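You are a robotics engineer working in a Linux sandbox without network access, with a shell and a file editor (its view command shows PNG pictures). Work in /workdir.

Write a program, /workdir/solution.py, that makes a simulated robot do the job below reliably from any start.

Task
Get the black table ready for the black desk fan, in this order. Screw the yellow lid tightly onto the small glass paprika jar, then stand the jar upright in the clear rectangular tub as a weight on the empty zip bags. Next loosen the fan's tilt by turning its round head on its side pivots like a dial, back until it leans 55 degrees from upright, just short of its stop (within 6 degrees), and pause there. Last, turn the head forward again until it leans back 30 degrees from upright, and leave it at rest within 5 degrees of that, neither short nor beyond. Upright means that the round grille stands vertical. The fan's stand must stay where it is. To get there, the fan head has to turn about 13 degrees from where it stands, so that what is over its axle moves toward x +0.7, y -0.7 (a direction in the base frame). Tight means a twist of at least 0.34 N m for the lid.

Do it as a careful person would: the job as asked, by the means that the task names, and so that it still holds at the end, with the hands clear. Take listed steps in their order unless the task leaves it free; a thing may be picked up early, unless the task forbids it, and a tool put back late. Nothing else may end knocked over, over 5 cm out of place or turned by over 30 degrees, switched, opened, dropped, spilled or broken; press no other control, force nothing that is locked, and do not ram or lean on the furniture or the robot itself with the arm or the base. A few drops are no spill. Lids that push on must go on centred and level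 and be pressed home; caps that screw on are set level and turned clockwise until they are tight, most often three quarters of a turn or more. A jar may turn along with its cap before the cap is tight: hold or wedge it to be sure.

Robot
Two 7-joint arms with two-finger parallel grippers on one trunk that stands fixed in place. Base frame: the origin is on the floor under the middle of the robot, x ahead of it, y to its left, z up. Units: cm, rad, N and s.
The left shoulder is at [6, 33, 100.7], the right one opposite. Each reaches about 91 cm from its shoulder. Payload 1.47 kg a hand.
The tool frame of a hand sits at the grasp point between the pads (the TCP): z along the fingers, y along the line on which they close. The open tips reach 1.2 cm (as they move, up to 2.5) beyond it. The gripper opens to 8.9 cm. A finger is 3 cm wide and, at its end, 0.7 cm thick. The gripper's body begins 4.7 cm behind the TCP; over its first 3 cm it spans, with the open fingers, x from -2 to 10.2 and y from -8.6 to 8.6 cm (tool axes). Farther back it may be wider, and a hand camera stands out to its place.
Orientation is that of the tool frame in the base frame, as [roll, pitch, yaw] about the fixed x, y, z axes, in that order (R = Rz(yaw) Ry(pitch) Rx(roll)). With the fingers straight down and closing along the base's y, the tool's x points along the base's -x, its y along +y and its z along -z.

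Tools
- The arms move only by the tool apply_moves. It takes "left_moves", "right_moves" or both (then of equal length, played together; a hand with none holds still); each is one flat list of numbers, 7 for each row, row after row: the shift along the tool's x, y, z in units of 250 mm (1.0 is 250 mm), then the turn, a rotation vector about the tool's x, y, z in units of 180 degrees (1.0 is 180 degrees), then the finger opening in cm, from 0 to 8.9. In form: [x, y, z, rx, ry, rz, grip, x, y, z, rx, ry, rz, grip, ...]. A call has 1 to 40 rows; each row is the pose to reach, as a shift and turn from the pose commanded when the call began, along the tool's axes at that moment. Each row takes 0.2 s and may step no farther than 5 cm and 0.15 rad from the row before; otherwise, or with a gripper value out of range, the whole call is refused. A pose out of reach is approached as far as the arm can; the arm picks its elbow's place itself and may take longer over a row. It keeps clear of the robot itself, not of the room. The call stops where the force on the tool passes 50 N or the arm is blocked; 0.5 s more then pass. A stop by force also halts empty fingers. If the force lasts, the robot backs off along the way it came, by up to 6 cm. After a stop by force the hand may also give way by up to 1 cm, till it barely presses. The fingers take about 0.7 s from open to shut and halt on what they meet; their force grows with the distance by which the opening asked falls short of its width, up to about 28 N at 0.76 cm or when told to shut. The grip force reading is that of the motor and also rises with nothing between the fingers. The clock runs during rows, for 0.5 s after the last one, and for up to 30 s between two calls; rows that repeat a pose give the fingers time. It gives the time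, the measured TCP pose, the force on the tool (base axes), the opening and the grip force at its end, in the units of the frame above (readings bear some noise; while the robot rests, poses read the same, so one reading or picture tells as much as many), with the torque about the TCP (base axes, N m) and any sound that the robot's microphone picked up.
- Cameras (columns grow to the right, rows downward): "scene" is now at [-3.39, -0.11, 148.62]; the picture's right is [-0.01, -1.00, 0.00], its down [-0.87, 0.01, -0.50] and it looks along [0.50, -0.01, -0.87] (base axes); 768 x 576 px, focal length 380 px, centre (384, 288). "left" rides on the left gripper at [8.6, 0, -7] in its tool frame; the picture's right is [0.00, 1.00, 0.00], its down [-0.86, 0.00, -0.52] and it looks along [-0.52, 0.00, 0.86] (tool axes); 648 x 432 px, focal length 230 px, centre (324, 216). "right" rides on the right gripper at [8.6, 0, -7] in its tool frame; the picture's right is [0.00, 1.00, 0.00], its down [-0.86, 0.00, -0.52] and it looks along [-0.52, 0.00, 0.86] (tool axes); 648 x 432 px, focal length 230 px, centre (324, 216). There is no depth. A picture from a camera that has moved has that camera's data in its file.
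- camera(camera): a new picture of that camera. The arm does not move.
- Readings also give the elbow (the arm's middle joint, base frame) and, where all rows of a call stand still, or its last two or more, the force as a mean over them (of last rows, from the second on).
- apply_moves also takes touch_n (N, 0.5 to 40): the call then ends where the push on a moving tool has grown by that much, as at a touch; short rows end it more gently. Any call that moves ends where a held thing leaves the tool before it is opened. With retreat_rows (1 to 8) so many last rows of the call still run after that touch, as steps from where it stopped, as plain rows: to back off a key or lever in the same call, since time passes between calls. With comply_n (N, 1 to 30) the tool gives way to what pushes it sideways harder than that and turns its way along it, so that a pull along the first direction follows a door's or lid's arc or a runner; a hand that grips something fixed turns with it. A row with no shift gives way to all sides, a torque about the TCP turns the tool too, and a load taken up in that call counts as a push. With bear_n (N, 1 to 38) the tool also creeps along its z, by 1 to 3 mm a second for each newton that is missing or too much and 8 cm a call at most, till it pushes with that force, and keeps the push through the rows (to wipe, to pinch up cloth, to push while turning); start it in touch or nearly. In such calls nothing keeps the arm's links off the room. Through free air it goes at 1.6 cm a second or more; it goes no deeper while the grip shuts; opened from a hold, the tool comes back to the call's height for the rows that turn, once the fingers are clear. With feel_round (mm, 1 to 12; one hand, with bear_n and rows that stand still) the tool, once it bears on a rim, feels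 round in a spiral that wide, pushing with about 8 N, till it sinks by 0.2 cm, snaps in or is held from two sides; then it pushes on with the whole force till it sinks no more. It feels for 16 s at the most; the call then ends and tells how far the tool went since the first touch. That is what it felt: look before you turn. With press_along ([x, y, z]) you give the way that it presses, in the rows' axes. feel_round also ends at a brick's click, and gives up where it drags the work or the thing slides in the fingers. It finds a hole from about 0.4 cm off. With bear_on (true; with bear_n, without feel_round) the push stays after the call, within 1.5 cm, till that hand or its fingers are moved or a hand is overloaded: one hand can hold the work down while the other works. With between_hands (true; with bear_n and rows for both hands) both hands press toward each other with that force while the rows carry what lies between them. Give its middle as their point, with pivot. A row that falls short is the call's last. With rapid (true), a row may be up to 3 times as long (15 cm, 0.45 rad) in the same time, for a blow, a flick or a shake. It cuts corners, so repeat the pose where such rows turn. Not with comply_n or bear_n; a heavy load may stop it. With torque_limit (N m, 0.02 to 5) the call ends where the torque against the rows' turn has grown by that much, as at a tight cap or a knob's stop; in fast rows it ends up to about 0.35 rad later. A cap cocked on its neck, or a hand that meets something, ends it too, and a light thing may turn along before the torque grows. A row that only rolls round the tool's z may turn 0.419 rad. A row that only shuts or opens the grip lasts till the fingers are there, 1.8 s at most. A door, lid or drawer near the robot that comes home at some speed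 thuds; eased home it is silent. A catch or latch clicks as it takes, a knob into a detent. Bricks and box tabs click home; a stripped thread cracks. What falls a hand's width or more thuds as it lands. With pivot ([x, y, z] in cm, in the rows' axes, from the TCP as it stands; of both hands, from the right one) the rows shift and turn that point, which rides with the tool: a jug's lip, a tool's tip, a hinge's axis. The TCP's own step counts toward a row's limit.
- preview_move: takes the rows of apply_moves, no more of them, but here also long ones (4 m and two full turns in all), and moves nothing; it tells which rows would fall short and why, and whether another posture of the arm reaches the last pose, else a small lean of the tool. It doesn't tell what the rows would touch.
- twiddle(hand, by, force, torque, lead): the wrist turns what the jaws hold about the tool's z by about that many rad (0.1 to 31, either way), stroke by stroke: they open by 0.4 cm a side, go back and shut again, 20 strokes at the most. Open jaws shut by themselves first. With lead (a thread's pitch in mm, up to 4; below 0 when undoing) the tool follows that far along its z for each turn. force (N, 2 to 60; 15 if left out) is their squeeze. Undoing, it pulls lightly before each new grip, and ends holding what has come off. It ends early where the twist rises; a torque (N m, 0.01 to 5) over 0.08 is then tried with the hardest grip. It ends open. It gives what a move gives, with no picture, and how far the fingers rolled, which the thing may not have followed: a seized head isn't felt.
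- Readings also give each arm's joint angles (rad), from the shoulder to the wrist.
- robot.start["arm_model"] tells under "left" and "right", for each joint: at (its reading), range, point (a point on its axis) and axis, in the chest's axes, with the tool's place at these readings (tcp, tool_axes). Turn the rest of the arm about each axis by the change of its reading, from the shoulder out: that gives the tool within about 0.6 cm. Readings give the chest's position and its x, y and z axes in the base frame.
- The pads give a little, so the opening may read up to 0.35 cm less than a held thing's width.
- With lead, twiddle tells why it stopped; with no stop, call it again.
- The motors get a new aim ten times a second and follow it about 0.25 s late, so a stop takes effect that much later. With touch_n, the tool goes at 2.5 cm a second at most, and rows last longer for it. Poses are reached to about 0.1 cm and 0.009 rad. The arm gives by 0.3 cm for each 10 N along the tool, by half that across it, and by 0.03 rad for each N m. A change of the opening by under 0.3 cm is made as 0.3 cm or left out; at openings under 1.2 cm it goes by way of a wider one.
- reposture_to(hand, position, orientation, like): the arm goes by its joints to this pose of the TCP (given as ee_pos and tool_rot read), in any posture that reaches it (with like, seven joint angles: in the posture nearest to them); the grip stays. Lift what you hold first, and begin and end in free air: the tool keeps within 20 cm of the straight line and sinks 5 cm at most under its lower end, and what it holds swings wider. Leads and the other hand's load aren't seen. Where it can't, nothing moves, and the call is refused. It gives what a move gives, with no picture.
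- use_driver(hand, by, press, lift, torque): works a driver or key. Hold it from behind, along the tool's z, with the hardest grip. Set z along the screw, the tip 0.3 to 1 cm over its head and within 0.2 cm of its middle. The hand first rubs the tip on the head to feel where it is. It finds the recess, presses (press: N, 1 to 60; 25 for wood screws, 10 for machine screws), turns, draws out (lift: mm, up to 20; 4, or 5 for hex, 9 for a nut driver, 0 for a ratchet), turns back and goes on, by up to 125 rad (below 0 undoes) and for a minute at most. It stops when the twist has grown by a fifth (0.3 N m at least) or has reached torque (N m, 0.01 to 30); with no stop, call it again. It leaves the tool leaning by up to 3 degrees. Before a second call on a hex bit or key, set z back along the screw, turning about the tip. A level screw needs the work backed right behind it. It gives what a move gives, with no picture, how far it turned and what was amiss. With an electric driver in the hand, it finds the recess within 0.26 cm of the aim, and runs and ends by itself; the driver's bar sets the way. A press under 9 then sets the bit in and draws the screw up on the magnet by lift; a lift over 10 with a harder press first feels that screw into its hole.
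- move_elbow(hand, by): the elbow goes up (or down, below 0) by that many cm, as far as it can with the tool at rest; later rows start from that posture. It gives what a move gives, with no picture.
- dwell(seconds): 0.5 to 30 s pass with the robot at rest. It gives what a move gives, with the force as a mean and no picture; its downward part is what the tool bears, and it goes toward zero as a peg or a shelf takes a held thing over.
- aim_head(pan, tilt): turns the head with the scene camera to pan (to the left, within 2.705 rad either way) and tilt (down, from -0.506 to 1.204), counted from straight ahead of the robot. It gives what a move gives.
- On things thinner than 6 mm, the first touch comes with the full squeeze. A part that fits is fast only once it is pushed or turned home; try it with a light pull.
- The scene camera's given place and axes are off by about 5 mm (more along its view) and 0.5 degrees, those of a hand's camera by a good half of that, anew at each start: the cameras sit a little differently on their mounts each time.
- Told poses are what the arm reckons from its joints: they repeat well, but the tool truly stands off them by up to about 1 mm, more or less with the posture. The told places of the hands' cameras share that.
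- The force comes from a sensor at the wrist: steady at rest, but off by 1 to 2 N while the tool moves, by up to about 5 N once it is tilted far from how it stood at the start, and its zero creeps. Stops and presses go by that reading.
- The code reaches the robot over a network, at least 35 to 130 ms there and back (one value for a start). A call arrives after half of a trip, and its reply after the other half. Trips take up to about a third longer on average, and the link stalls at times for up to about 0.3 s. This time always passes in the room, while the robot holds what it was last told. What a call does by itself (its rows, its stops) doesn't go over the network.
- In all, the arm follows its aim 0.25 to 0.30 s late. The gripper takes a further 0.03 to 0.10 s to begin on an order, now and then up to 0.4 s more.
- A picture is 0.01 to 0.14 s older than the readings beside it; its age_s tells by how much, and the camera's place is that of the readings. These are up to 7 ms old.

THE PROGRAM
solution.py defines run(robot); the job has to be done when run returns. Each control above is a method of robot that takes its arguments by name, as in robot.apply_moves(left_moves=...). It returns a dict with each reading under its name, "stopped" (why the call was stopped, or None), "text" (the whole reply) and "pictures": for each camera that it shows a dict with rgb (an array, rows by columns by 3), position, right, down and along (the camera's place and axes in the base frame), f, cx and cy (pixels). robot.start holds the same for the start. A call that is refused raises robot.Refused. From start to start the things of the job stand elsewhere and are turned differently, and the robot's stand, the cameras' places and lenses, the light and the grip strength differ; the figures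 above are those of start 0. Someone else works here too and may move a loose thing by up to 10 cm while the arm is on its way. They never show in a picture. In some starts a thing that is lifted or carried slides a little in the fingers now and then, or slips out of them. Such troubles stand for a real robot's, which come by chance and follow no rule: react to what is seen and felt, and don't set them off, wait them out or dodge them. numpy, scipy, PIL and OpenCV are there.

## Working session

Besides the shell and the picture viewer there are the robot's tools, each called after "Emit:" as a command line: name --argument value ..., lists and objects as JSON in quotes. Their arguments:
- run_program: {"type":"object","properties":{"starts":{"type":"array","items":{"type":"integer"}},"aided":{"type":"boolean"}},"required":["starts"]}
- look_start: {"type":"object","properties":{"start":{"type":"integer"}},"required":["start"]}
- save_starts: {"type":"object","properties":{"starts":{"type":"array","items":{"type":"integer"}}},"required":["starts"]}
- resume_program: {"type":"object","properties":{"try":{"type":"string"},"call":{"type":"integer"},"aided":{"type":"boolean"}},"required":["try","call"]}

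Start 0 reads:
t: 0.0
left_ee_pos: [38.94, 3.85, 106.91]
left_tool_rot: [-3.142, 0.0, -3.141]
left_wrist_force: [0.0, 0.0, 0.0]
left_moment: [0.0, 0.0, 0.0]
left_gripper_width: 8.88
left_grip_force: 0.2
left_joint angles: [0.578, -0.134, 0.136, 1.894, 0.019, 1.382, -2.433]
left_elbow: [6.63, 31.69, 130.41]
right_ee_pos: [41.36, -36.08, 106.49]
right_tool_rot: [-3.141, 0.0, -3.141]
right_wrist_force: [0.0, 0.0, 0.0]
right_moment: [0.0, 0.0, 0.0]
right_gripper_width: 8.88
right_grip_force: 0.1
right_joint angles: [-1.129, -0.649, 0.757, 2.147, 0.429, 1.506, 2.628]
right_elbow: [2.98, -18.19, 126.29]
chest position: [-0.0, -0.01, 100.7]
chest axes: [[1.0, 0.0, 0.0], [0.0, 1.0, 0.0], [0.0, 0.0, 1.0]]
head pan, tilt: [-0.016, 1.051]
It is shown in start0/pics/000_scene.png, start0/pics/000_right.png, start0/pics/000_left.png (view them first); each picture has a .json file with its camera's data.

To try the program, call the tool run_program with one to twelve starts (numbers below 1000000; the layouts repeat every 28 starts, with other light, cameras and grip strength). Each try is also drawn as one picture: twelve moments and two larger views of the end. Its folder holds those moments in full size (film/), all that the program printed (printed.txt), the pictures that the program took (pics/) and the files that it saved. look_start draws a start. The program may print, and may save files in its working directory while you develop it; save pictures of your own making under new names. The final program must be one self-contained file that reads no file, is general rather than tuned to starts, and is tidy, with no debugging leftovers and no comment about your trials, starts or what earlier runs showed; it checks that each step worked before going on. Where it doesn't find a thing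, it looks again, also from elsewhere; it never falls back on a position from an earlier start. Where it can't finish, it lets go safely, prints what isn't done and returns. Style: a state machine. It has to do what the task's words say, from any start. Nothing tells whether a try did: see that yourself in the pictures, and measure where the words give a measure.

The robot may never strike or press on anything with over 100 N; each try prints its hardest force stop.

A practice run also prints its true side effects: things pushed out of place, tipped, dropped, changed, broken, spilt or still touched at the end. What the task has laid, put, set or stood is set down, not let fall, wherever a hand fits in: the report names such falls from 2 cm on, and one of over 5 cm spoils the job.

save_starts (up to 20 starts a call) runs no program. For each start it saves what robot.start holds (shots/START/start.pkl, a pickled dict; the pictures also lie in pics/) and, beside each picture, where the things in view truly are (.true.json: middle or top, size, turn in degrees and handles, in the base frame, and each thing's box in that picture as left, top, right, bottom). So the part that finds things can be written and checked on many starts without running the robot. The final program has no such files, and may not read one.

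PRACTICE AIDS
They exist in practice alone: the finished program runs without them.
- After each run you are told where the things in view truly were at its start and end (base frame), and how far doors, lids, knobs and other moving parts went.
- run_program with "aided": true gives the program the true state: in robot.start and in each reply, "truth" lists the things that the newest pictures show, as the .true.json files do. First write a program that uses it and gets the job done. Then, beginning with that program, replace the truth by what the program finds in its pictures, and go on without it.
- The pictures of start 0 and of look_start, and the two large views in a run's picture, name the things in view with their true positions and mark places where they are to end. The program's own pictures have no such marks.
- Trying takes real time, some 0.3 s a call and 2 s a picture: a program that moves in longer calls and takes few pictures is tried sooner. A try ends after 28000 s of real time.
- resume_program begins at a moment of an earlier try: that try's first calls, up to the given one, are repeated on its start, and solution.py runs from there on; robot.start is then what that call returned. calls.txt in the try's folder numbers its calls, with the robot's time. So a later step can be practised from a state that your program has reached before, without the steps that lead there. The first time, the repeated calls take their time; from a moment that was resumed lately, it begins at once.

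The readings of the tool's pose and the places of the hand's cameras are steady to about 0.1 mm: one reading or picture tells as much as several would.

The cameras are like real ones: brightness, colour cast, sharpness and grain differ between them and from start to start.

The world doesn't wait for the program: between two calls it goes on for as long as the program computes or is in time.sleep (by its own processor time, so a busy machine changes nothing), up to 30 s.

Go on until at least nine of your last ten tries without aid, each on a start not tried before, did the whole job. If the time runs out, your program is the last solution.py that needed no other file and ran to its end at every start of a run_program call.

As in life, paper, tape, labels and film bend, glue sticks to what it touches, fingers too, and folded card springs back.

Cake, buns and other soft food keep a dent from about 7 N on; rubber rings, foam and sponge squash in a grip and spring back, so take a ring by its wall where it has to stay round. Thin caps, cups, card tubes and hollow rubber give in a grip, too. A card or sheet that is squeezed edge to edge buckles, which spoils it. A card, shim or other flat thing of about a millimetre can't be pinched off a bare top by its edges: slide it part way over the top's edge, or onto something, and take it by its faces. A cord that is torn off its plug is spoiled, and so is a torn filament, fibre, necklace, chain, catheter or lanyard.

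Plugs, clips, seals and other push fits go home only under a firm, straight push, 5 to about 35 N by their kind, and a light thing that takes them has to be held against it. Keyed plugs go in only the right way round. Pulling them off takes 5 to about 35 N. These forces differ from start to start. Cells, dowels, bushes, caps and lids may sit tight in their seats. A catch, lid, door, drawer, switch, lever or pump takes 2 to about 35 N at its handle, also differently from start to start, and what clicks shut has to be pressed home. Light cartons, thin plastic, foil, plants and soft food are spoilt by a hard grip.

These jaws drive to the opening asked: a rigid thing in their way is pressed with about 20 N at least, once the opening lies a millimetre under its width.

```bash
cd /workdir; ls -laR . | head -50; cat start0/pics/*.json; python3 -V; nproc; free -g
```

```text
.:
total 16
drwxr-xr-x  4 agent agent 4096 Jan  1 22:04 .
drwxr-xr-x 22 root  root  4096 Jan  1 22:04 ..
drwxr-xr-x  2 agent agent 4096 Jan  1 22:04 pics
drwxr-xr-x  3 agent agent 4096 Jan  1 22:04 start0

./pics:
total 8
drwxr-xr-x 2 agent agent 4096 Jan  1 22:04 .
drwxr-xr-x 4 agent agent 4096 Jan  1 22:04 ..

./start0:
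total 12
drwxr-xr-x 3 agent agent 4096 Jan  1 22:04 .
drwxr-xr-x 4 agent agent 4096 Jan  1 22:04 ..
drwxr-xr-x 2 agent agent 4096 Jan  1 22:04 pics

./start0/pics:
total 1452
drwxr-xr-x 2 agent agent   4096 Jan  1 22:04 .
drwxr-xr-x 3 agent agent   4096 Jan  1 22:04 ..
-rw-r--r-- 1 agent agent    192 Jan  1  1970 000_left.json
-rw-r--r-- 1 agent agent 473838 Jan  1  1970 000_left.png
-rw-r--r-- 1 agent agent    191 Jan  1  1970 000_right.json
-rw-r--r-- 1 agent agent 422575 Jan  1  1970 000_right.png
-rw-r--r-- 1 agent agent    195 Jan  1  1970 000_scene.json
-rw-r--r-- 1 agent agent 562286 Jan  1  1970 000_scene.png
{"position": [30.18, 3.86, 113.92], "right": [0.0004, 1.0, -0.001], "down": [0.8558, 0.0002, 0.5173], "along": [0.5173, -0.0011, -0.8558], "f": 230.1, "cx": 324.0, "cy": 216.0, "age_s": 0.049}{"position": [32.72, -36.06, 113.46], "right": [-0.0, 1.0, -0.0008], "down": [0.856, 0.0004, 0.5172], "along": [0.5172, -0.0007, -0.856], "f": 230.1, "cx": 324.0, "cy": 216.0, "age_s": 0.052}{"position": [-3.39, -0.11, 148.62], "right": [-0.0149, -0.9999, 0.0], "down": [-0.868, 0.013, -0.4963], "along": [0.4963, -0.0074, -0.8681], "f": 380.0, "cx": 384.0, "cy": 288.0, "age_s": 0.024}Python 3.13.15
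2
               total        used        free      shared  buff/cache   available
Mem:               3           0           3           0           0           3
Swap:              0           0           0
```

View /workdir/start0/pics/000_scene.png

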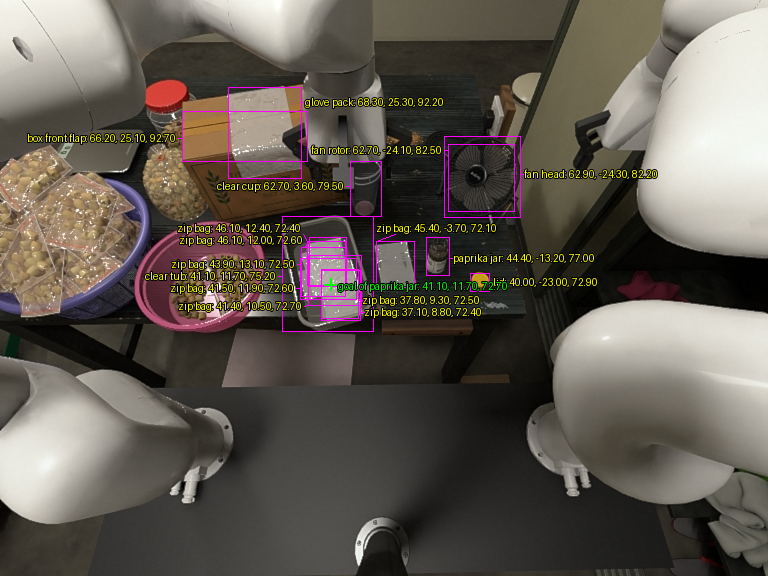

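View /workdir/start0/pics/000_right.png

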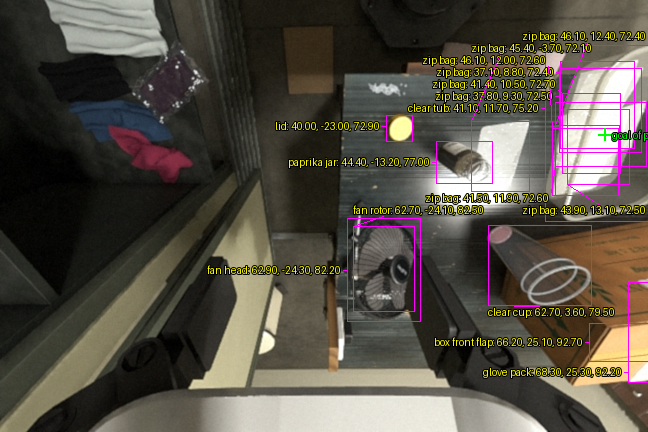

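View /workdir/start0/pics/000_left.png

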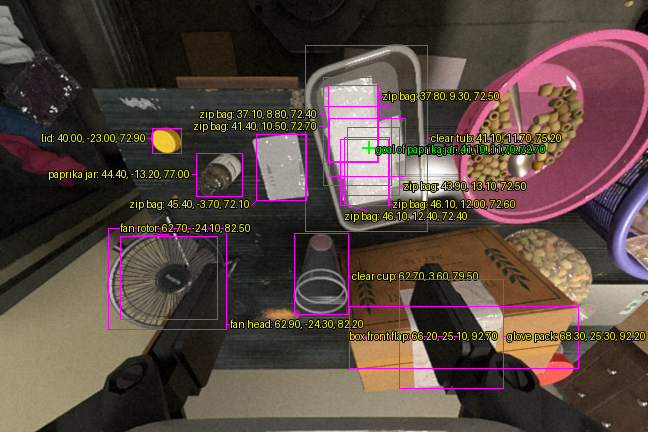

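Emit:
save_starts --starts '[0,1,2,3,4,5,6,7,8,9,10,11,12,13,14,15,16,17,18,19]'

```text
shots/0: start.pkl, pics/000_scene.true.json, pics/000_right.true.json, pics/000_left.true.json
shots/1: start.pkl, pics/000_scene.true.json, pics/000_right.true.json, pics/000_left.true.json
shots/2: start.pkl, pics/000_scene.true.json, pics/000_right.true.json, pics/000_left.true.json
shots/3: start.pkl, pics/000_scene.true.json, pics/000_right.true.json, pics/000_left.true.json
shots/4: start.pkl, pics/000_scene.true.json, pics/000_right.true.json, pics/000_left.true.json
shots/5: start.pkl, pics/000_scene.true.json, pics/000_right.true.json, pics/000_left.true.json
shots/6: start.pkl, pics/000_scene.true.json, pics/000_right.true.json, pics/000_left.true.json
shots/7: start.pkl, pics/000_scene.true.json, pics/000_right.true.json, pics/000_left.true.json
shots/8: start.pkl, pics/000_scene.true.json, pics/000_right.true.json, pics/000_left.true.json
shots/9: start.pkl, pics/000_scene.true.json, pics/000_right.true.json, pics/000_left.true.json
shots/10: start.pkl, pics/000_scene.true.json, pics/000_right.true.json, pics/000_left.true.json
shots/11: start.pkl, pics/000_scene.true.json, pics/000_right.true.json, pics/000_left.true.json
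shots/12: start.pkl, pics/000_scene.true.json, pics/000_right.true.json, pics/000_left.true.json
shots/13: start.pkl, pics/000_scene.true.json, pics/000_right.true.json, pics/000_left.true.json
shots/14: start.pkl, pics/000_scene.true.json, pics/000_right.true.json, pics/000_left.true.json
shots/15: start.pkl, pics/000_scene.true.json, pics/000_right.true.json, pics/000_left.true.json
shots/16: start.pkl, pics/000_scene.true.json, pics/000_right.true.json, pics/000_left.true.json
shots/17: start.pkl, pics/000_scene.true.json, pics/000_right.true.json, pics/000_left.true.json
shots/18: start.pkl, pics/000_scene.true.json, pics/000_right.true.json, pics/000_left.true.json
shots/19: start.pkl, pics/000_scene.true.json, pics/000_right.true.json, pics/000_left.true.json
```

```bash
cd /workdir; ls -R shots | head -30; cat shots/0/pics/*scene*.true.json; python3 -c "
import pickle
d=pickle.load(open('shots/0/start.pkl','rb'))
for k,v in d.items():
    if k!='pictures': print(k,':',v)
"
```

```text
shots:
0
1
10
11
12
13
14
15
16
17
18
19
2
3
4
5
6
7
8
9

shots/0:
pics
start.pkl

shots/0/pics:
000_left.json
000_left.png
000_left.true.json
{"time_s": 0.0, "things": [{"name": "paprika jar", "centre": [44.4, -13.2, 77.0], "size": [4.3, 4.3, 10.0], "yaw": -164.0, "tilt": 0, "foot_top_z": [72.0, 82.0], "box": [426, 237, 449, 275]}, {"name": "clear tub", "centre": [41.1, 11.7, 75.2], "size": [14.5, 25.6, 6.4], "yaw": 106.0, "tilt": 0, "foot_top_z": [72.0, 78.4], "box": [282, 216, 373, 331]}, {"name": "fan head", "centre": [62.9, -24.3, 82.2], "handles": [[66.8, -28.2, 89.1]], "moves": "turns", "axis": [0.71, 0.7, 0.0], "pivot": [62.7, -24.0, 82.6], "now": 42.0, "shut_open": [0.0, 60.0], "box": [444, 136, 520, 217]}, {"name": "fan rotor", "centre": [62.7, -24.1, 82.5], "moves": "turns",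 "axis": [-0.52, 0.53, 0.67], "pivot": [62.7, -24.0, 82.6], "now": -0.0, "shut_open": [0.0, 360.0], "box": [448, 144, 514, 211]}, {"name": "zip bag", "centre": [37.8, 9.3, 72.5], "corners": [[44.3, 6.1, 72.7], [43.4, 14.0, 72.5], [31.3, 12.5, 72.8], [32.2, 4.6, 72.7]], "top_z": 72.9, "box": [321, 269, 358, 318]}, {"name": "zip bag", "centre": [41.4, 10.5, 72.7], "corners": [[48.6, 10.4, 72.6], [44.4, 17.1, 72.5], [34.1, 10.7, 72.8], [38.3, 4.0, 72.4]], "top_z": 73.0, "box": [308, 255, 361, 305]}, {"name": "zip bag", "centre": [37.1, 8.8, 72.4], "corners": [[43.9, 6.3, 72.4], [42.2, 14.1, 72.5], [30.3, 11.3, 72.5], [32.0, 3.6, 72.4]], "top_z": 72.7, "box": [321, 270, 360, 320]}, {"name": "zip bag", "centre": [41.5, 11.9, 72.6], "corners": [[47.2, 7.4, 72.5], [43.3, 18.9, 72.8], [35.8, 16.4, 72.4], [39.7, 4.8, 72.4]], "top_z": 72.8, "box": [300, 258, 356, 299]}, {"name": "lid", "centre": [40.0, -23.0, 72.9], "size": [3.9, 3.9, 1.8], "yaw": -90.0, "tilt": 0, "foot_top_z": [72.0, 73.8], "box": [470, 273, 489, 291]}, {"name": "zip bag", "centre": [43.9, 13.1, 72.5], "corners": [[51.0, 11.4, 72.6], [48.3, 18.8, 72.5], [36.8, 14.8, 72.4], [39.5, 7.3, 72.5]], "top_z": 72.7, "box": [301, 247, 345, 296]}, {"name": "clear cup", "centre": [62.7, 3.6, 79.5], "size": [8.7, 8.5, 15.0], "yaw": -90.0, "tilt": 0, "foot_top_z": [72.0, 87.0], "box": [350, 161, 381, 216]}, {"name": "zip bag", "centre": [46.1, 12.0, 72.6], "corners": [[52.9, 9.4, 73.0], [51.3, 17.1, 72.6], [39.4, 14.6, 72.6], [41.0, 6.8, 72.6]], "top_z": 73.0, "box": [309, 237, 346, 286]}, {"name": "zip bag", "centre": [45.4, -3.7, 72.1], "corners": [[52.0, -6.8, 72.3], [50.9, 1.1, 72.0], [38.8, -0.6, 72.0], [40.0, -8.5, 72.0]], "top_z": 72.4, "box": [376, 241, 414, 287]}, {"name": "zip bag", "centre": [46.1, 12.4, 72.4], "corners":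 [[53.0, 10.0, 72.6], [51.1, 17.7, 72.4], [39.2, 14.8, 72.4], [41.1, 7.0, 72.4]], "top_z": 72.7, "box": [307, 241, 345, 285]}, {"name": "box front flap", "centre": [66.2, 25.1, 92.7], "handles": [[70.2, 26.0, 92.8]], "moves": "turns", "axis": [0.23, -0.97, 0.0], "pivot": [61.7, 24.0, 92.7], "now": -0.0, "shut_open": [0.0, 170.0], "box": [182, 111, 307, 161]}, {"name": "glove pack", "centre": [68.3, 25.3, 92.2], "corners": [[81.7, 21.7, 93.1], [78.7, 34.4, 93.1], [59.0, 29.7, 86.6], [61.9, 17.1, 86.6]], "top_z": 93.3, "own_corners": [[59.0, 29.7, 86.6], [61.9, 17.1, 86.6], [81.7, 21.7, 93.1], [78.7, 34.4, 93.1]], "lies_open": 0.84, "box": [228, 87, 301, 178]}]}stopped : None
text : t: 0.0
left_ee_pos: [38.94, 3.85, 106.91]
left_tool_rot: [-3.142, 0.0, -3.141]
left_wrist_force: [0.0, 0.0, 0.0]
left_moment: [0.0, 0.0, 0.0]
left_gripper_width: 8.88
left_grip_force: 0.2
left_joint angles: [0.578, -0.134, 0.136, 1.894, 0.019, 1.382, -2.433]
left_elbow: [6.63, 31.69, 130.41]
right_ee_pos: [41.36, -36.08, 106.49]
right_tool_rot: [-3.141, 0.0, -3.141]
right_wrist_force: [0.0, 0.0, 0.0]
right_moment: [0.0, 0.0, 0.0]
right_gripper_width: 8.88
right_grip_force: 0.1
right_joint angles: [-1.129, -0.649, 0.757, 2.147, 0.429, 1.506, 2.628]
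right_elbow: [2.98, -18.19, 126.29]
chest position: [-0.0, -0.01, 100.7]
chest axes: [[1.0, 0.0, 0.0], [0.0, 1.0, 0.0], [0.0, 0.0, 1.0]]
head pan, tilt: [-0.016, 1.051]
t : 0.0
left_ee_pos : [38.94, 3.85, 106.91]
left_tool_rot : [-3.142, 0.0, -3.141]
left_wrist_force : [0.0, 0.0, 0.0]
left_moment : [0.0, 0.0, 0.0]
left_gripper_width : 8.88
left_grip_force : 0.2
left_joint angles : [0.578, -0.134, 0.136, 1.894, 0.019, 1.382, -2.433]
left_elbow : [6.63, 31.69, 130.41]
right_ee_pos : [41.36, -36.08, 106.49]
right_tool_rot : [-3.141, 0.0, -3.141]
right_wrist_force : [0.0, 0.0, 0.0]
right_moment : [0.0, 0.0, 0.0]
right_gripper_width : 8.88
right_grip_force : 0.1
right_joint angles : [-1.129, -0.649, 0.757, 2.147, 0.429, 1.506, 2.628]
right_elbow : [2.98, -18.19, 126.29]
chest position : [-0.0, -0.01, 100.7]
chest axes : [[1.0, 0.0, 0.0], [0.0, 1.0, 0.0], [0.0, 0.0, 1.0]]
head pan, tilt : [-0.016, 1.051]
arm_model : {'left': {'at': [0.57823, -0.13509, 0.13561, 1.89386, 0.01833, 1.38178, -2.43316], 'range': [[-3.05433, 3.05433], [-2.02458, 2.05949], [-3.05433, 3.05433], [-0.05236, 3.15905], [-3.05433, 3.05433], [-1.65806, 3.10669], [-3.05433, 3.05433]], 'point': [[6.0, 33.0, 0.0], [6.0, 33.0, 0.0], [2.69, 35.16, 29.03], [6.62, 31.75, 29.73], [33.16, 8.78, 30.9], [33.16, 8.78, 30.9], [38.93, 3.84, 21.2]], 'axis': [[0.0, 0.0, -1.0], [0.5466, 0.8374, 0.0], [0.1128, -0.0737, -0.9909], [0.6537, 0.7565, 0.0182], [-0.7454, 0.6395, 0.188], [0.6512, 0.7589, 0.0001], [0.0, -0.0002, 1.0]], 'slides': [False, False, False, False, False, False, False], 'tcp': [38.93, 3.84, 6.22], 'tool_axes': [[-1.0, 0.0007, 0.0], [0.0007, 1.0, 0.0002], [0.0, 0.0002, -1.0]]}, 'right': {'at': [-1.1287, -0.64996, 0.7573, 2.14623, 0.4297, 1.50657, 2.62864], 'range': [[-3.05433, 3.05433], [-2.02458, 2.05949], [-3.05433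, 3.05433], [-0.05236, 3.15905], [-3.05433, 3.05433], [-1.65806, 3.10669], [-3.05433, 3.05433]], 'point': [[6.0, -33.0, 0.0], [6.0, -33.0, 0.0], [-1.59, -16.97, 23.33], [2.97, -18.18, 25.64], [34.73, -32.36, 30.47], [34.73, -32.36, 30.47], [41.35, -36.09, 20.77]], 'axis': [[0.0, 0.0, 1.0], [0.9039, 0.4278, 0.0], [-0.2589, 0.5469, 0.7961], [0.4229, 0.8052, -0.4157], [0.8695, -0.4898, -0.0643], [0.4908, 0.8713, 0.0001], [-0.0001, 0.0002, -1.0]], 'slides': [False, False, False, False, False, False, False], 'tcp': [41.35, -36.09, 5.79], 'tool_axes': [[-1.0, 0.0, 0.0001], [0.0, 1.0, 0.0002], [-0.0001, 0.0002, -1.0]]}}
```

Emit:
save_starts --starts '[20,21,22,23,24,25,26,27,28,29,30,31,32,33,34,35,36,37,38,39]'

```text
shots/20: start.pkl, pics/000_scene.true.json, pics/000_right.true.json, pics/000_left.true.json
shots/21: start.pkl, pics/000_scene.true.json, pics/000_right.true.json, pics/000_left.true.json
shots/22: start.pkl, pics/000_scene.true.json, pics/000_right.true.json, pics/000_left.true.json
shots/23: start.pkl, pics/000_scene.true.json, pics/000_right.true.json, pics/000_left.true.json
shots/24: start.pkl, pics/000_scene.true.json, pics/000_right.true.json, pics/000_left.true.json
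shots/25: start.pkl, pics/000_scene.true.json, pics/000_right.true.json, pics/000_left.true.json
shots/26: start.pkl, pics/000_scene.true.json, pics/000_right.true.json, pics/000_left.true.json
shots/27: start.pkl, pics/000_scene.true.json, pics/000_right.true.json, pics/000_left.true.json
shots/28: start.pkl, pics/000_scene.true.json, pics/000_right.true.json, pics/000_left.true.json
shots/29: start.pkl, pics/000_scene.true.json, pics/000_right.true.json, pics/000_left.true.json
shots/30: start.pkl, pics/000_scene.true.json, pics/000_right.true.json, pics/000_left.true.json
shots/31: start.pkl, pics/000_scene.true.json, pics/000_right.true.json, pics/000_left.true.json
shots/32: start.pkl, pics/000_scene.true.json, pics/000_right.true.json, pics/000_left.true.json
shots/33: start.pkl, pics/000_scene.true.json, pics/000_right.true.json, pics/000_left.true.json
shots/34: start.pkl, pics/000_scene.true.json, pics/000_right.true.json, pics/000_left.true.json
shots/35: start.pkl, pics/000_scene.true.json, pics/000_right.true.json, pics/000_left.true.json
shots/36: start.pkl, pics/000_scene.true.json, pics/000_right.true.json, pics/000_left.true.json
shots/37: start.pkl, pics/000_scene.true.json, pics/000_right.true.json, pics/000_left.true.json
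shots/38: start.pkl, pics/000_scene.true.json, pics/000_right.true.json, pics/000_left.true.json
shots/39: start.pkl, pics/000_scene.true.json, pics/000_right.true.json, pics/000_left.true.json
```

```bash
cd /workdir; cat > tab.py <<'E'
import json,pickle,glob,numpy as np
for s in range(40):
    th={}
    for c in ['scene','right','left']:
        for t in json.load(open(f'shots/{s}/pics/000_{c}.true.json'))['things']:
            th.setdefault(t['name'],t)
    d=pickle.load(open(f'shots/{s}/start.pkl','rb'))
    g=lambda n,k: th.get(n,{}).get(k)
    print(s,'jar',g('paprika jar','centre'),g('paprika jar','size'),'lid',g('lid','centre'),g('lid','size'),g('lid','tilt'),'tub',g('clear tub','centre'),g('clear tub','size'),g('clear tub','yaw'))
    print('    fan',g('fan head','pivot'),g('fan head','axis'),g('fan head','now'),g('fan head','handles'),g('fan head','shut_open'),'cup',g('clear cup','centre'),'L',d['left_ee_pos'],'R',d['right_ee_pos'],d['head pan, tilt'],d['chest position'])
E
python3 tab.py
```

```text
0 jar [44.4, -13.2, 77.0] [4.3, 4.3, 10.0] lid [40.0, -23.0, 72.9] [3.9, 3.9, 1.8] 0 tub [41.1, 11.7, 75.2] [14.5, 25.6, 6.4] 106.0
    fan [62.7, -24.0, 82.6] [0.71, 0.7, 0.0] 42.0 [[66.8, -28.2, 89.1]] [0.0, 60.0] cup [62.7, 3.6, 79.5] L [38.94, 3.85, 106.91] R [41.36, -36.08, 106.49] [-0.016, 1.051] [-0.0, -0.01, 100.7]
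1 jar [43.1, -11.5, 77.0] [4.3, 4.3, 10.0] lid [35.0, -23.0, 72.9] [3.9, 3.9, 1.8] 0 tub [34.5, 15.6, 75.2] [14.5, 25.6, 6.4] -89.0
    fan [57.6, -24.0, 82.6] [0.71, 0.7, 0.0] 42.0 [[61.8, -28.2, 89.1]] [0.0, 60.0] cup [57.7, 3.6, 79.5] L [39.01, 3.87, 105.15] R [36.11, -39.39, 109.67] [0.169, 1.051] [-0.03, -0.01, 100.71]
2 jar [46.3, -10.6, 77.0] [4.3, 4.3, 10.0] lid [40.0, -13.0, 72.9] [3.9, 3.9, 1.8] 0 tub [39.5, 25.6, 75.2] [14.5, 25.6, 6.4] -89.0
    fan [62.6, -14.0, 82.6] [0.71, 0.7, 0.0] 42.0 [[66.8, -18.2, 89.1]] [0.0, 60.0] cup [62.7, 13.6, 79.5] L [37.91, 9.67, 112.99] R [40.89, -30.6, 104.65] [0.279, 0.956] [-0.0, -0.0, 100.7]
3 jar [47.1, -16.3, 77.0] [4.3, 4.3, 10.0] lid [40.0, -18.0, 72.9] [3.9, 3.9, 1.8] 0 tub [39.5, 20.6, 75.2] [14.5, 25.6, 6.4] -89.0
    fan [62.6, -19.0, 82.6] [0.71, 0.7, 0.0] 42.0 [[66.8, -23.2, 89.1]] [0.0, 60.0] cup [62.7, 8.6, 79.5] L [46.28, 1.31, 105.92] R [43.3, -37.04, 105.32] [0.148, 0.833] [-0.01, 0.01, 100.71]
4 jar [56.0, -5.1, 77.0] [4.3, 4.3, 10.0] lid [40.0, -23.0, 72.9] [3.9, 3.9, 1.8] 0 tub [39.5, 15.6, 75.2] [14.5, 25.6, 6.4] -89.0
    fan [62.6, -24.0, 82.6] [0.71, 0.7, 0.0] 42.0 [[66.8, -28.2, 89.1]] [0.0, 60.0] cup [62.7, 3.6, 79.5] L [45.57, 8.08, 104.46] R [40.26, -36.0, 104.34] [-0.33, 1.047] [0.01, 0.01, 100.7]
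5 jar [48.6, -23.2, 77.0] [4.3, 4.3, 10.0] lid [40.0, -18.0, 72.9] [3.9, 3.9, 1.8] 0 tub [43.0, 17.0, 75.2] [14.5, 25.6, 6.4] -91.0
    fan [62.6, -19.0, 82.6] [0.71, 0.7, 0.0] 42.0 [[66.8, -23.2, 89.1]] [0.0, 60.0] cup None L [31.86, 3.58, 114.09] R [32.05, -22.5, 114.2] [0.241, 1.108] [-0.0, 0.0, 100.68]
6 jar [37.2, -9.2, 77.0] [4.3, 4.3, 10.0] lid [40.0, -18.0, 72.9] [3.9, 3.9, 1.8] 0 tub [39.5, 20.6, 75.2] [14.5, 25.6, 6.4] -89.0
    fan [62.7, -19.0, 82.6] [0.71, 0.7, 0.0] 42.0 [[66.8, -23.2, 89.1]] [0.0, 60.0] cup [62.7, 8.6, 79.5] L [45.26, 9.81, 104.52] R [36.32, -33.82, 109.37] [-0.119, 0.986] [0.02, -0.0, 100.68]
7 jar [42.1, -27.1, 77.0] [4.3, 4.3, 10.0] lid None None None tub [34.5, 15.6, 75.2] [14.5, 25.6, 6.4] -89.0
    fan [57.7, -24.0, 82.6] [0.71, 0.7, 0.0] 42.0 [[61.8, -28.2, 89.1]] [0.0, 60.0] cup [57.7, 3.6, 79.5] L [46.31, 1.94, 109.01] R [41.27, -49.0, 108.21] [-0.241, 0.949] [0.0, -0.01, 100.7]
8 jar [36.3, -6.2, 77.0] [4.3, 4.3, 10.0] lid [40.0, -13.0, 72.9] [3.9, 3.9, 1.8] 0 tub [39.5, 25.6, 75.2] [14.5, 25.6, 6.4] -89.0
    fan [62.6, -14.0, 82.6] [0.71, 0.7, 0.0] 42.0 [[66.8, -18.2, 89.1]] [0.0, 60.0] cup [62.7, 13.6, 79.5] L [37.39, 11.73, 107.94] R [37.59, -27.01, 111.2] [0.288, 0.862] [-0.0, 0.0, 100.69]
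9 jar [43.4, -28.3, 77.0] [4.3, 4.3, 10.0] lid [35.0, -23.0, 72.9] [3.9, 3.9, 1.8] 0 tub [34.5, 15.6, 75.2] [14.5, 25.6, 6.4] -89.0
    fan [57.7, -24.0, 82.6] [0.71, 0.7, 0.0] 42.0 [[61.8, -28.2, 89.1]] [0.0, 60.0] cup [57.7, 3.6, 79.5] L [46.24, -1.53, 106.87] R [44.38, -39.56, 107.04] [-0.002, 0.927] [-0.01, 0.0, 100.71]
10 jar [37.8, -23.7, 77.0] [4.3, 4.3, 10.0] lid [40.0, -18.0, 72.9] [3.9, 3.9, 1.8] 0 tub [39.5, 20.6, 75.2] [14.5, 25.6, 6.4] -89.0
    fan [62.6, -19.0, 82.6] [0.71, 0.7, 0.0] 42.0 [[66.8, -23.2, 89.1]] [0.0, 60.0] cup [62.7, 8.6, 79.5] L [38.97, 3.64, 106.13] R [45.13, -44.35, 111.11] [-0.113, 0.806] [0.01, -0.0, 100.71]
11 jar [39.9, -16.7, 77.0] [4.3, 4.3, 10.0] lid [40.0, -23.0, 72.9] [3.9, 3.9, 1.8] 0 tub [39.5, 15.6, 75.2] [14.5, 25.6, 6.4] -89.0
    fan [62.6, -24.0, 82.6] [0.71, 0.7, 0.0] 42.0 [[66.8, -28.2, 89.1]] [0.0, 60.0] cup None L [31.97, 2.41, 114.22] R [34.79, -30.52, 113.94] [-0.293, 0.932] [0.0, -0.0, 100.7]
12 jar [40.6, -10.5, 77.0] [4.3, 4.3, 10.0] lid [40.0, -18.0, 72.9] [3.9, 3.9, 1.8] 0 tub [41.1, 15.4, 75.2] [14.5, 25.6, 6.4] 99.0
    fan [62.6, -19.0, 82.6] [0.71, 0.7, 0.0] 42.0 [[66.8, -23.2, 89.1]] [0.0, 60.0] cup [62.7, 8.6, 79.5] L [38.48, 7.19, 113.4] R [47.79, -44.06, 103.67] [0.04, 0.988] [0.0, 0.01, 100.7]
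13 jar [37.3, -25.7, 77.0] [4.3, 4.3, 10.0] lid [40.0, -18.0, 72.9] [3.9, 3.9, 1.8] 0 tub [39.5, 20.6, 75.2] [14.5, 25.6, 6.4] -89.0
    fan [62.6, -19.0, 82.6] [0.71, 0.7, 0.0] 42.0 [[66.8, -23.2, 89.1]] [0.0, 60.0] cup [62.7, 8.6, 79.5] L [46.22, 1.75, 111.76] R [45.05, -34.23, 103.57] [-0.01, 0.901] [-0.02, -0.01, 100.68]
14 jar [46.3, -10.9, 77.0] [4.3, 4.3, 10.0] lid [45.0, -18.0, 72.9] [3.9, 3.9, 1.8] 0 tub [46.2, 17.2, 75.2] [14.5, 25.6, 6.4] 78.0
    fan [67.6, -19.0, 82.6] [0.71, 0.7, 0.0] 42.0 [[71.8, -23.2, 89.1]] [0.0, 60.0] cup [67.7, 8.6, 79.5] L [46.23, 2.49, 110.98] R [37.35, -27.36, 110.17] [0.185, 1.044] [0.0, 0.0, 100.69]
15 jar [39.5, -2.4, 77.0] [4.3, 4.3, 10.0] lid [40.0, -13.0, 72.9] [3.9, 3.9, 1.8] 0 tub [39.5, 25.6, 75.2] [14.5, 25.6, 6.4] -89.0
    fan [62.6, -14.0, 82.6] [0.71, 0.7, 0.0] 42.0 [[66.8, -18.2, 89.1]] [0.0, 60.0] cup [62.7, 13.6, 79.5] L [51.37, 8.37, 105.71] R [40.07, -23.13, 110.76] [0.009, 0.892] [-0.0, 0.01, 100.72]
16 jar [47.2, -18.4, 77.0] [4.3, 4.3, 10.0] lid [40.0, -13.0, 72.9] [3.9, 3.9, 1.8] 0 tub [39.5, 25.6, 75.2] [14.5, 25.6, 6.4] -89.0
    fan [62.7, -14.0, 82.6] [0.71, 0.7, 0.0] 42.0 [[66.8, -18.2, 89.1]] [0.0, 60.0] cup [62.7, 13.6, 79.5] L [38.54, 7.12, 106.67] R [49.68, -40.15, 106.04] [0.288, 1.056] [-0.0, -0.02, 100.7]
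17 jar [56.1, 0.1, 77.0] [4.3, 4.3, 10.0] lid [40.0, -18.0, 72.9] [3.9, 3.9, 1.8] 0 tub [40.2, 15.6, 75.2] [14.5, 25.6, 6.4] -91.0
    fan [62.6, -19.0, 82.6] [0.71, 0.7, 0.0] 42.0 [[66.8, -23.2, 89.1]] [0.0, 60.0] cup [62.7, 8.6, 79.5] L [38.81, 5.11, 107.77] R [39.4, -24.23, 108.18] [0.131, 0.965] [-0.01, 0.01, 100.69]
18 jar [42.5, -16.7, 77.0] [4.3, 4.3, 10.0] lid [40.0, -23.0, 72.9] [3.9, 3.9, 1.8] 0 tub [39.5, 15.6, 75.2] [14.5, 25.6, 6.4] -89.0
    fan [62.6, -24.0, 82.6] [0.71, 0.7, 0.0] 42.0 [[66.8, -28.2, 89.1]] [0.0, 60.0] cup [62.7, 3.6, 79.5] L [46.22, 1.01, 111.51] R [44.8, -45.85, 104.03] [0.0, 0.934] [0.01, -0.0, 100.7]
19 jar [51.2, -22.3, 77.0] [4.3, 4.3, 10.0] lid [45.0, -18.0, 72.9] [3.9, 3.9, 1.8] 0 tub [44.5, 20.6, 75.2] [14.5, 25.6, 6.4] -89.0
    fan [67.6, -19.0, 82.6] [0.71, 0.7, 0.0] 42.0 [[71.8, -23.2, 89.1]] [0.0, 60.0] cup [67.7, 8.6, 79.5] L [50.61, 1.71, 104.73] R [42.21, -32.69, 106.27] [0.206, 0.848] [0.01, -0.01, 100.7]
20 jar [32.1, -19.4, 77.0] [4.3, 4.3, 10.0] lid [35.0, -13.0, 72.9] [3.9, 3.9, 1.8] 0 tub [35.8, 21.5, 75.2] [14.5, 25.6, 6.4] -104.0
    fan [57.6, -14.0, 82.6] [0.71, 0.7, 0.0] 42.0 [[61.8, -18.2, 89.1]] [0.0, 60.0] cup [57.7, 13.6, 79.5] L [38.35, 7.87, 109.01] R [42.83, -31.84, 105.64] [0.262, 0.92] [0.01, 0.0, 100.69]
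21 jar [36.5, -19.2, 77.0] [4.3, 4.3, 10.0] lid [35.0, -13.0, 72.9] [3.9, 3.9, 1.8] 0 tub [34.5, 25.6, 75.2] [14.5, 25.6, 6.4] -89.0
    fan [57.6, -14.0, 82.6] [0.71, 0.7, 0.0] 42.0 [[61.8, -18.2, 89.1]] [0.0, 60.0] cup [57.7, 13.6, 79.5] L [38.61, 6.65, 106.12] R [34.88, -30.37, 112.74] [-0.089, 1.028] [0.02, 0.01, 100.71]
22 jar [48.7, -17.0, 77.0] [4.3, 4.3, 10.0] lid [40.0, -18.0, 72.9] [3.9, 3.9, 1.8] 0 tub [39.5, 20.6, 75.2] [14.5, 25.6, 6.4] -89.0
    fan [62.6, -19.0, 82.6] [0.71, 0.7, 0.0] 42.0 [[66.8, -23.2, 89.1]] [0.0, 60.0] cup [62.7, 8.6, 79.5] L [46.19, 3.04, 101.24] R [37.29, -27.42, 107.17] [-0.129, 1.018] [0.01, 0.02, 100.7]
23 jar [42.0, -24.9, 77.0] [4.3, 4.3, 10.0] lid [45.0, -18.0, 72.9] [3.9, 3.9, 1.8] 0 tub [44.5, 20.6, 75.2] [14.5, 25.6, 6.4] -89.0
    fan [67.7, -19.0, 82.6] [0.71, 0.7, 0.0] 42.0 [[71.8, -23.2, 89.1]] [0.0, 60.0] cup None L [31.81, 3.77, 114.22] R [45.87, -34.79, 105.05] [0.127, 0.801] [0.0, -0.01, 100.67]
24 jar [40.6, -10.8, 77.0] [4.3, 4.3, 10.0] lid [45.0, -23.0, 72.9] [3.9, 3.9, 1.8] 0 tub [45.8, 10.7, 75.2] [14.5, 25.6, 6.4] -74.0
    fan [67.6, -24.0, 82.6] [0.71, 0.7, 0.0] 42.0 [[71.8, -28.2, 89.1]] [0.0, 60.0] cup [67.7, 3.6, 79.5] L [46.2, 2.59, 113.42] R [36.27, -28.61, 110.65] [-0.335, 0.867] [0.01, 0.02, 100.69]
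25 jar [47.3, -16.3, 77.0] [4.3, 4.3, 10.0] lid [45.0, -23.0, 72.9] [3.9, 3.9, 1.8] 0 tub [44.5, 15.6, 75.2] [14.5, 25.6, 6.4] -89.0
    fan [67.6, -24.0, 82.6] [0.71, 0.7, 0.0] 42.0 [[71.8, -28.2, 89.1]] [0.0, 60.0] cup [67.7, 3.6, 79.5] L [46.29, 1.19, 109.35] R [44.92, -36.97, 106.42] [-0.202, 0.848] [0.01, 0.01, 100.69]
26 jar [34.4, -24.6, 77.0] [4.3, 4.3, 10.0] lid [40.0, -18.0, 72.9] [3.9, 3.9, 1.8] 0 tub [42.0, 18.0, 75.2] [14.5, 25.6, 6.4] -83.0
    fan [62.6, -19.0, 82.6] [0.71, 0.7, 0.0] 42.0 [[66.8, -23.2, 89.1]] [0.0, 60.0] cup [62.7, 8.6, 79.5] L [46.27, -0.08, 107.79] R [36.83, -27.99, 112.42] [0.028, 1.025] [-0.02, -0.0, 100.69]
27 jar [43.1, -11.4, 77.0] [4.3, 4.3, 10.0] lid [35.0, -18.0, 72.9] [3.9, 3.9, 1.8] 0 tub [34.5, 20.6, 75.2] [14.5, 25.6, 6.4] -89.0
    fan [57.6, -19.0, 82.6] [0.71, 0.7, 0.0] 42.0 [[61.8, -23.2, 89.1]] [0.0, 60.0] cup [57.7, 8.6, 79.5] L [38.42, 7.53, 111.07] R [36.11, -28.91, 109.7] [0.003, 0.972] [-0.01, 0.01, 100.69]
28 jar [44.4, -13.2, 77.0] [4.3, 4.3, 10.0] lid [40.0, -23.0, 72.9] [3.9, 3.9, 1.8] 0 tub [41.1, 11.7, 75.2] [14.5, 25.6, 6.4] 106.0
    fan [62.7, -24.0, 82.6] [0.71, 0.7, 0.0] 42.0 [[66.8, -28.2, 89.1]] [0.0, 60.0] cup None L [31.8, 3.79, 114.21] R [39.97, -40.81, 111.71] [-0.003, 0.817] [-0.01, -0.01, 100.7]
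29 jar [43.1, -11.5, 77.0] [4.3, 4.3, 10.0] lid [35.0, -23.0, 72.9] [3.9, 3.9, 1.8] 0 tub [34.5, 15.6, 75.2] [14.5, 25.6, 6.4] -89.0
    fan [57.7, -24.0, 82.6] [0.71, 0.7, 0.0] 42.0 [[61.8, -28.2, 89.1]] [0.0, 60.0] cup [57.7, 3.6, 79.5] L [39.04, 3.27, 104.76] R [40.96, -39.66, 105.48] [-0.019, 0.899] [0.0, -0.01, 100.71]
30 jar [46.3, -10.6, 77.0] [4.3, 4.3, 10.0] lid [40.0, -13.0, 72.9] [3.9, 3.9, 1.8] 0 tub [39.5, 25.6, 75.2] [14.5, 25.6, 6.4] -89.0
    fan [62.6, -14.0, 82.6] [0.71, 0.7, 0.0] 42.0 [[66.8, -18.2, 89.1]] [0.0, 60.0] cup [62.7, 13.6, 79.5] L [38.17, 8.73, 111.57] R [39.89, -23.47, 108.85] [0.162, 0.899] [0.01, -0.02, 100.71]
31 jar [47.1, -16.3, 77.0] [4.3, 4.3, 10.0] lid [40.0, -18.0, 72.9] [3.9, 3.9, 1.8] 0 tub [39.5, 20.6, 75.2] [14.5, 25.6, 6.4] -89.0
    fan [62.6, -19.0, 82.6] [0.71, 0.7, 0.0] 42.0 [[66.8, -23.2, 89.1]] [0.0, 60.0] cup [62.7, 8.6, 79.5] L [45.8, 7.1, 104.48] R [32.68, -21.48, 112.53] [-0.175, 1.091] [0.03, 0.03, 100.7]
32 jar [56.0, -5.1, 77.0] [4.3, 4.3, 10.0] lid [40.0, -23.0, 72.9] [3.9, 3.9, 1.8] 0 tub [39.5, 15.6, 75.2] [14.5, 25.6, 6.4] -89.0
    fan [62.6, -24.0, 82.6] [0.71, 0.7, 0.0] 42.0 [[66.8, -28.2, 89.1]] [0.0, 60.0] cup [62.7, 3.6, 79.5] L [39.03, 3.24, 108.49] R [37.76, -26.59, 108.78] [0.054, 1.044] [0.01, 0.0, 100.68]
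33 jar [48.6, -23.2, 77.0] [4.3, 4.3, 10.0] lid [40.0, -18.0, 72.9] [3.9, 3.9, 1.8] 0 tub [43.0, 17.0, 75.2] [14.5, 25.6, 6.4] -91.0
    fan [62.7, -19.0, 82.6] [0.71, 0.7, 0.0] 42.0 [[66.8, -23.2, 89.1]] [0.0, 60.0] cup [62.7, 8.6, 79.5] L [38.88, 4.8, 106.13] R [47.45, -37.69, 106.48] [-0.108, 0.833] [0.01, 0.01, 100.68]
34 jar [37.2, -9.2, 77.0] [4.3, 4.3, 10.0] lid [40.0, -18.0, 72.9] [3.9, 3.9, 1.8] 0 tub [39.5, 20.6, 75.2] [14.5, 25.6, 6.4] -89.0
    fan [62.6, -19.0, 82.6] [0.71, 0.7, 0.0] 42.0 [[66.8, -23.2, 89.1]] [0.0, 60.0] cup [62.7, 8.6, 79.5] L [38.95, 3.87, 107.51] R [36.58, -28.26, 111.66] [0.003, 0.894] [0.01, -0.01, 100.68]
35 jar [42.1, -27.1, 77.0] [4.3, 4.3, 10.0] lid [35.0, -23.0, 72.9] [3.9, 3.9, 1.8] 0 tub [34.5, 15.6, 75.2] [14.5, 25.6, 6.4] -89.0
    fan [57.7, -24.0, 82.6] [0.71, 0.7, 0.0] 42.0 [[61.8, -28.2, 89.1]] [0.0, 60.0] cup [57.7, 3.6, 79.5] L [46.26, 0.29, 107.17] R [37.63, -44.08, 106.96] [-0.023, 0.949] [0.02, 0.0, 100.7]
36 jar [36.3, -6.2, 77.0] [4.3, 4.3, 10.0] lid [40.0, -13.0, 72.9] [3.9, 3.9, 1.8] 0 tub [39.5, 25.6, 75.2] [14.5, 25.6, 6.4] -89.0
    fan [62.6, -14.0, 82.6] [0.71, 0.7, 0.0] 42.0 [[66.8, -18.2, 89.1]] [0.0, 60.0] cup [62.7, 13.6, 79.5] L [37.62, 10.89, 109.15] R [36.69, -28.16, 112.26] [0.087, 0.881] [0.01, -0.01, 100.69]
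37 jar [43.4, -28.3, 77.0] [4.3, 4.3, 10.0] lid [35.0, -23.0, 72.9] [3.9, 3.9, 1.8] 0 tub [34.5, 15.6, 75.2] [14.5, 25.6, 6.4] -89.0
    fan [57.6, -24.0, 82.6] [0.71, 0.7, 0.0] 42.0 [[61.8, -28.2, 89.1]] [0.0, 60.0] cup [57.7, 3.6, 79.5] L [39.17, -2.54, 109.75] R [44.74, -46.42, 104.99] [-0.047, 1.026] [-0.01, -0.01, 100.7]
38 jar [37.8, -23.7, 77.0] [4.3, 4.3, 10.0] lid [40.0, -18.0, 72.9] [3.9, 3.9, 1.8] 0 tub [39.5, 20.6, 75.2] [14.5, 25.6, 6.4] -89.0
    fan [62.6, -19.0, 82.6] [0.71, 0.7, 0.0] 42.0 [[66.8, -23.2, 89.1]] [0.0, 60.0] cup None L [31.92, 2.67, 114.23] R [37.61, -32.08, 108.05] [-0.024, 0.929] [-0.01, -0.01, 100.69]
39 jar [39.9, -16.7, 77.0] [4.3, 4.3, 10.0] lid [40.0, -23.0, 72.9] [3.9, 3.9, 1.8] 0 tub [39.5, 15.6, 75.2] [14.5, 25.6, 6.4] -89.0
    fan [62.6, -24.0, 82.6] [0.71, 0.7, 0.0] 42.0 [[66.8, -28.2, 89.1]] [0.0, 60.0] cup [62.7, 3.6, 79.5] L [38.99, 3.76, 105.37] R [41.5, -41.32, 109.27] [-0.227, 0.892] [0.0, 0.01, 100.69]
```

```bash
cd /workdir; cat > mont.py <<'E'
import sys,cv2,numpy as np
def montage(files,out,cols=3,scale=1.0):
    ims=[cv2.imread(f) for f in files]
    h=max(i.shape[0] for i in ims);w=max(i.shape[1] for i in ims)
    rows=(len(ims)+cols-1)//cols
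    M=np.zeros((rows*h,cols*w,3),np.uint8)
    for k,i in enumerate(ims):
        M[(k//cols)*h:(k//cols)*h+i.shape[0],(k%cols)*w:(k%cols)*w+i.shape[1]]=i
    M=cv2.resize(M,None,fx=scale,fy=scale,interpolation=cv2.INTER_AREA if scale<1 else cv2.INTER_CUBIC)
    cv2.imwrite(out,M)
if __name__=='__main__':
    montage(sys.argv[4:],sys.argv[1],int(sys.argv[2]),float(sys.argv[3]))
E
mkdir -p v; python3 mont.py v/a.png 2 1 shots/{0,4,7,17}/pics/000_scene.png; python3 -c "
import cv2
i=cv2.imread('shots/0/pics/000_scene.png')[110:350,260:560]
cv2.imwrite('v/b.png',cv2.resize(i,None,fx=4,fy=4,interpolation=cv2.INTER_CUBIC))
"
```

```text
(no output)
```

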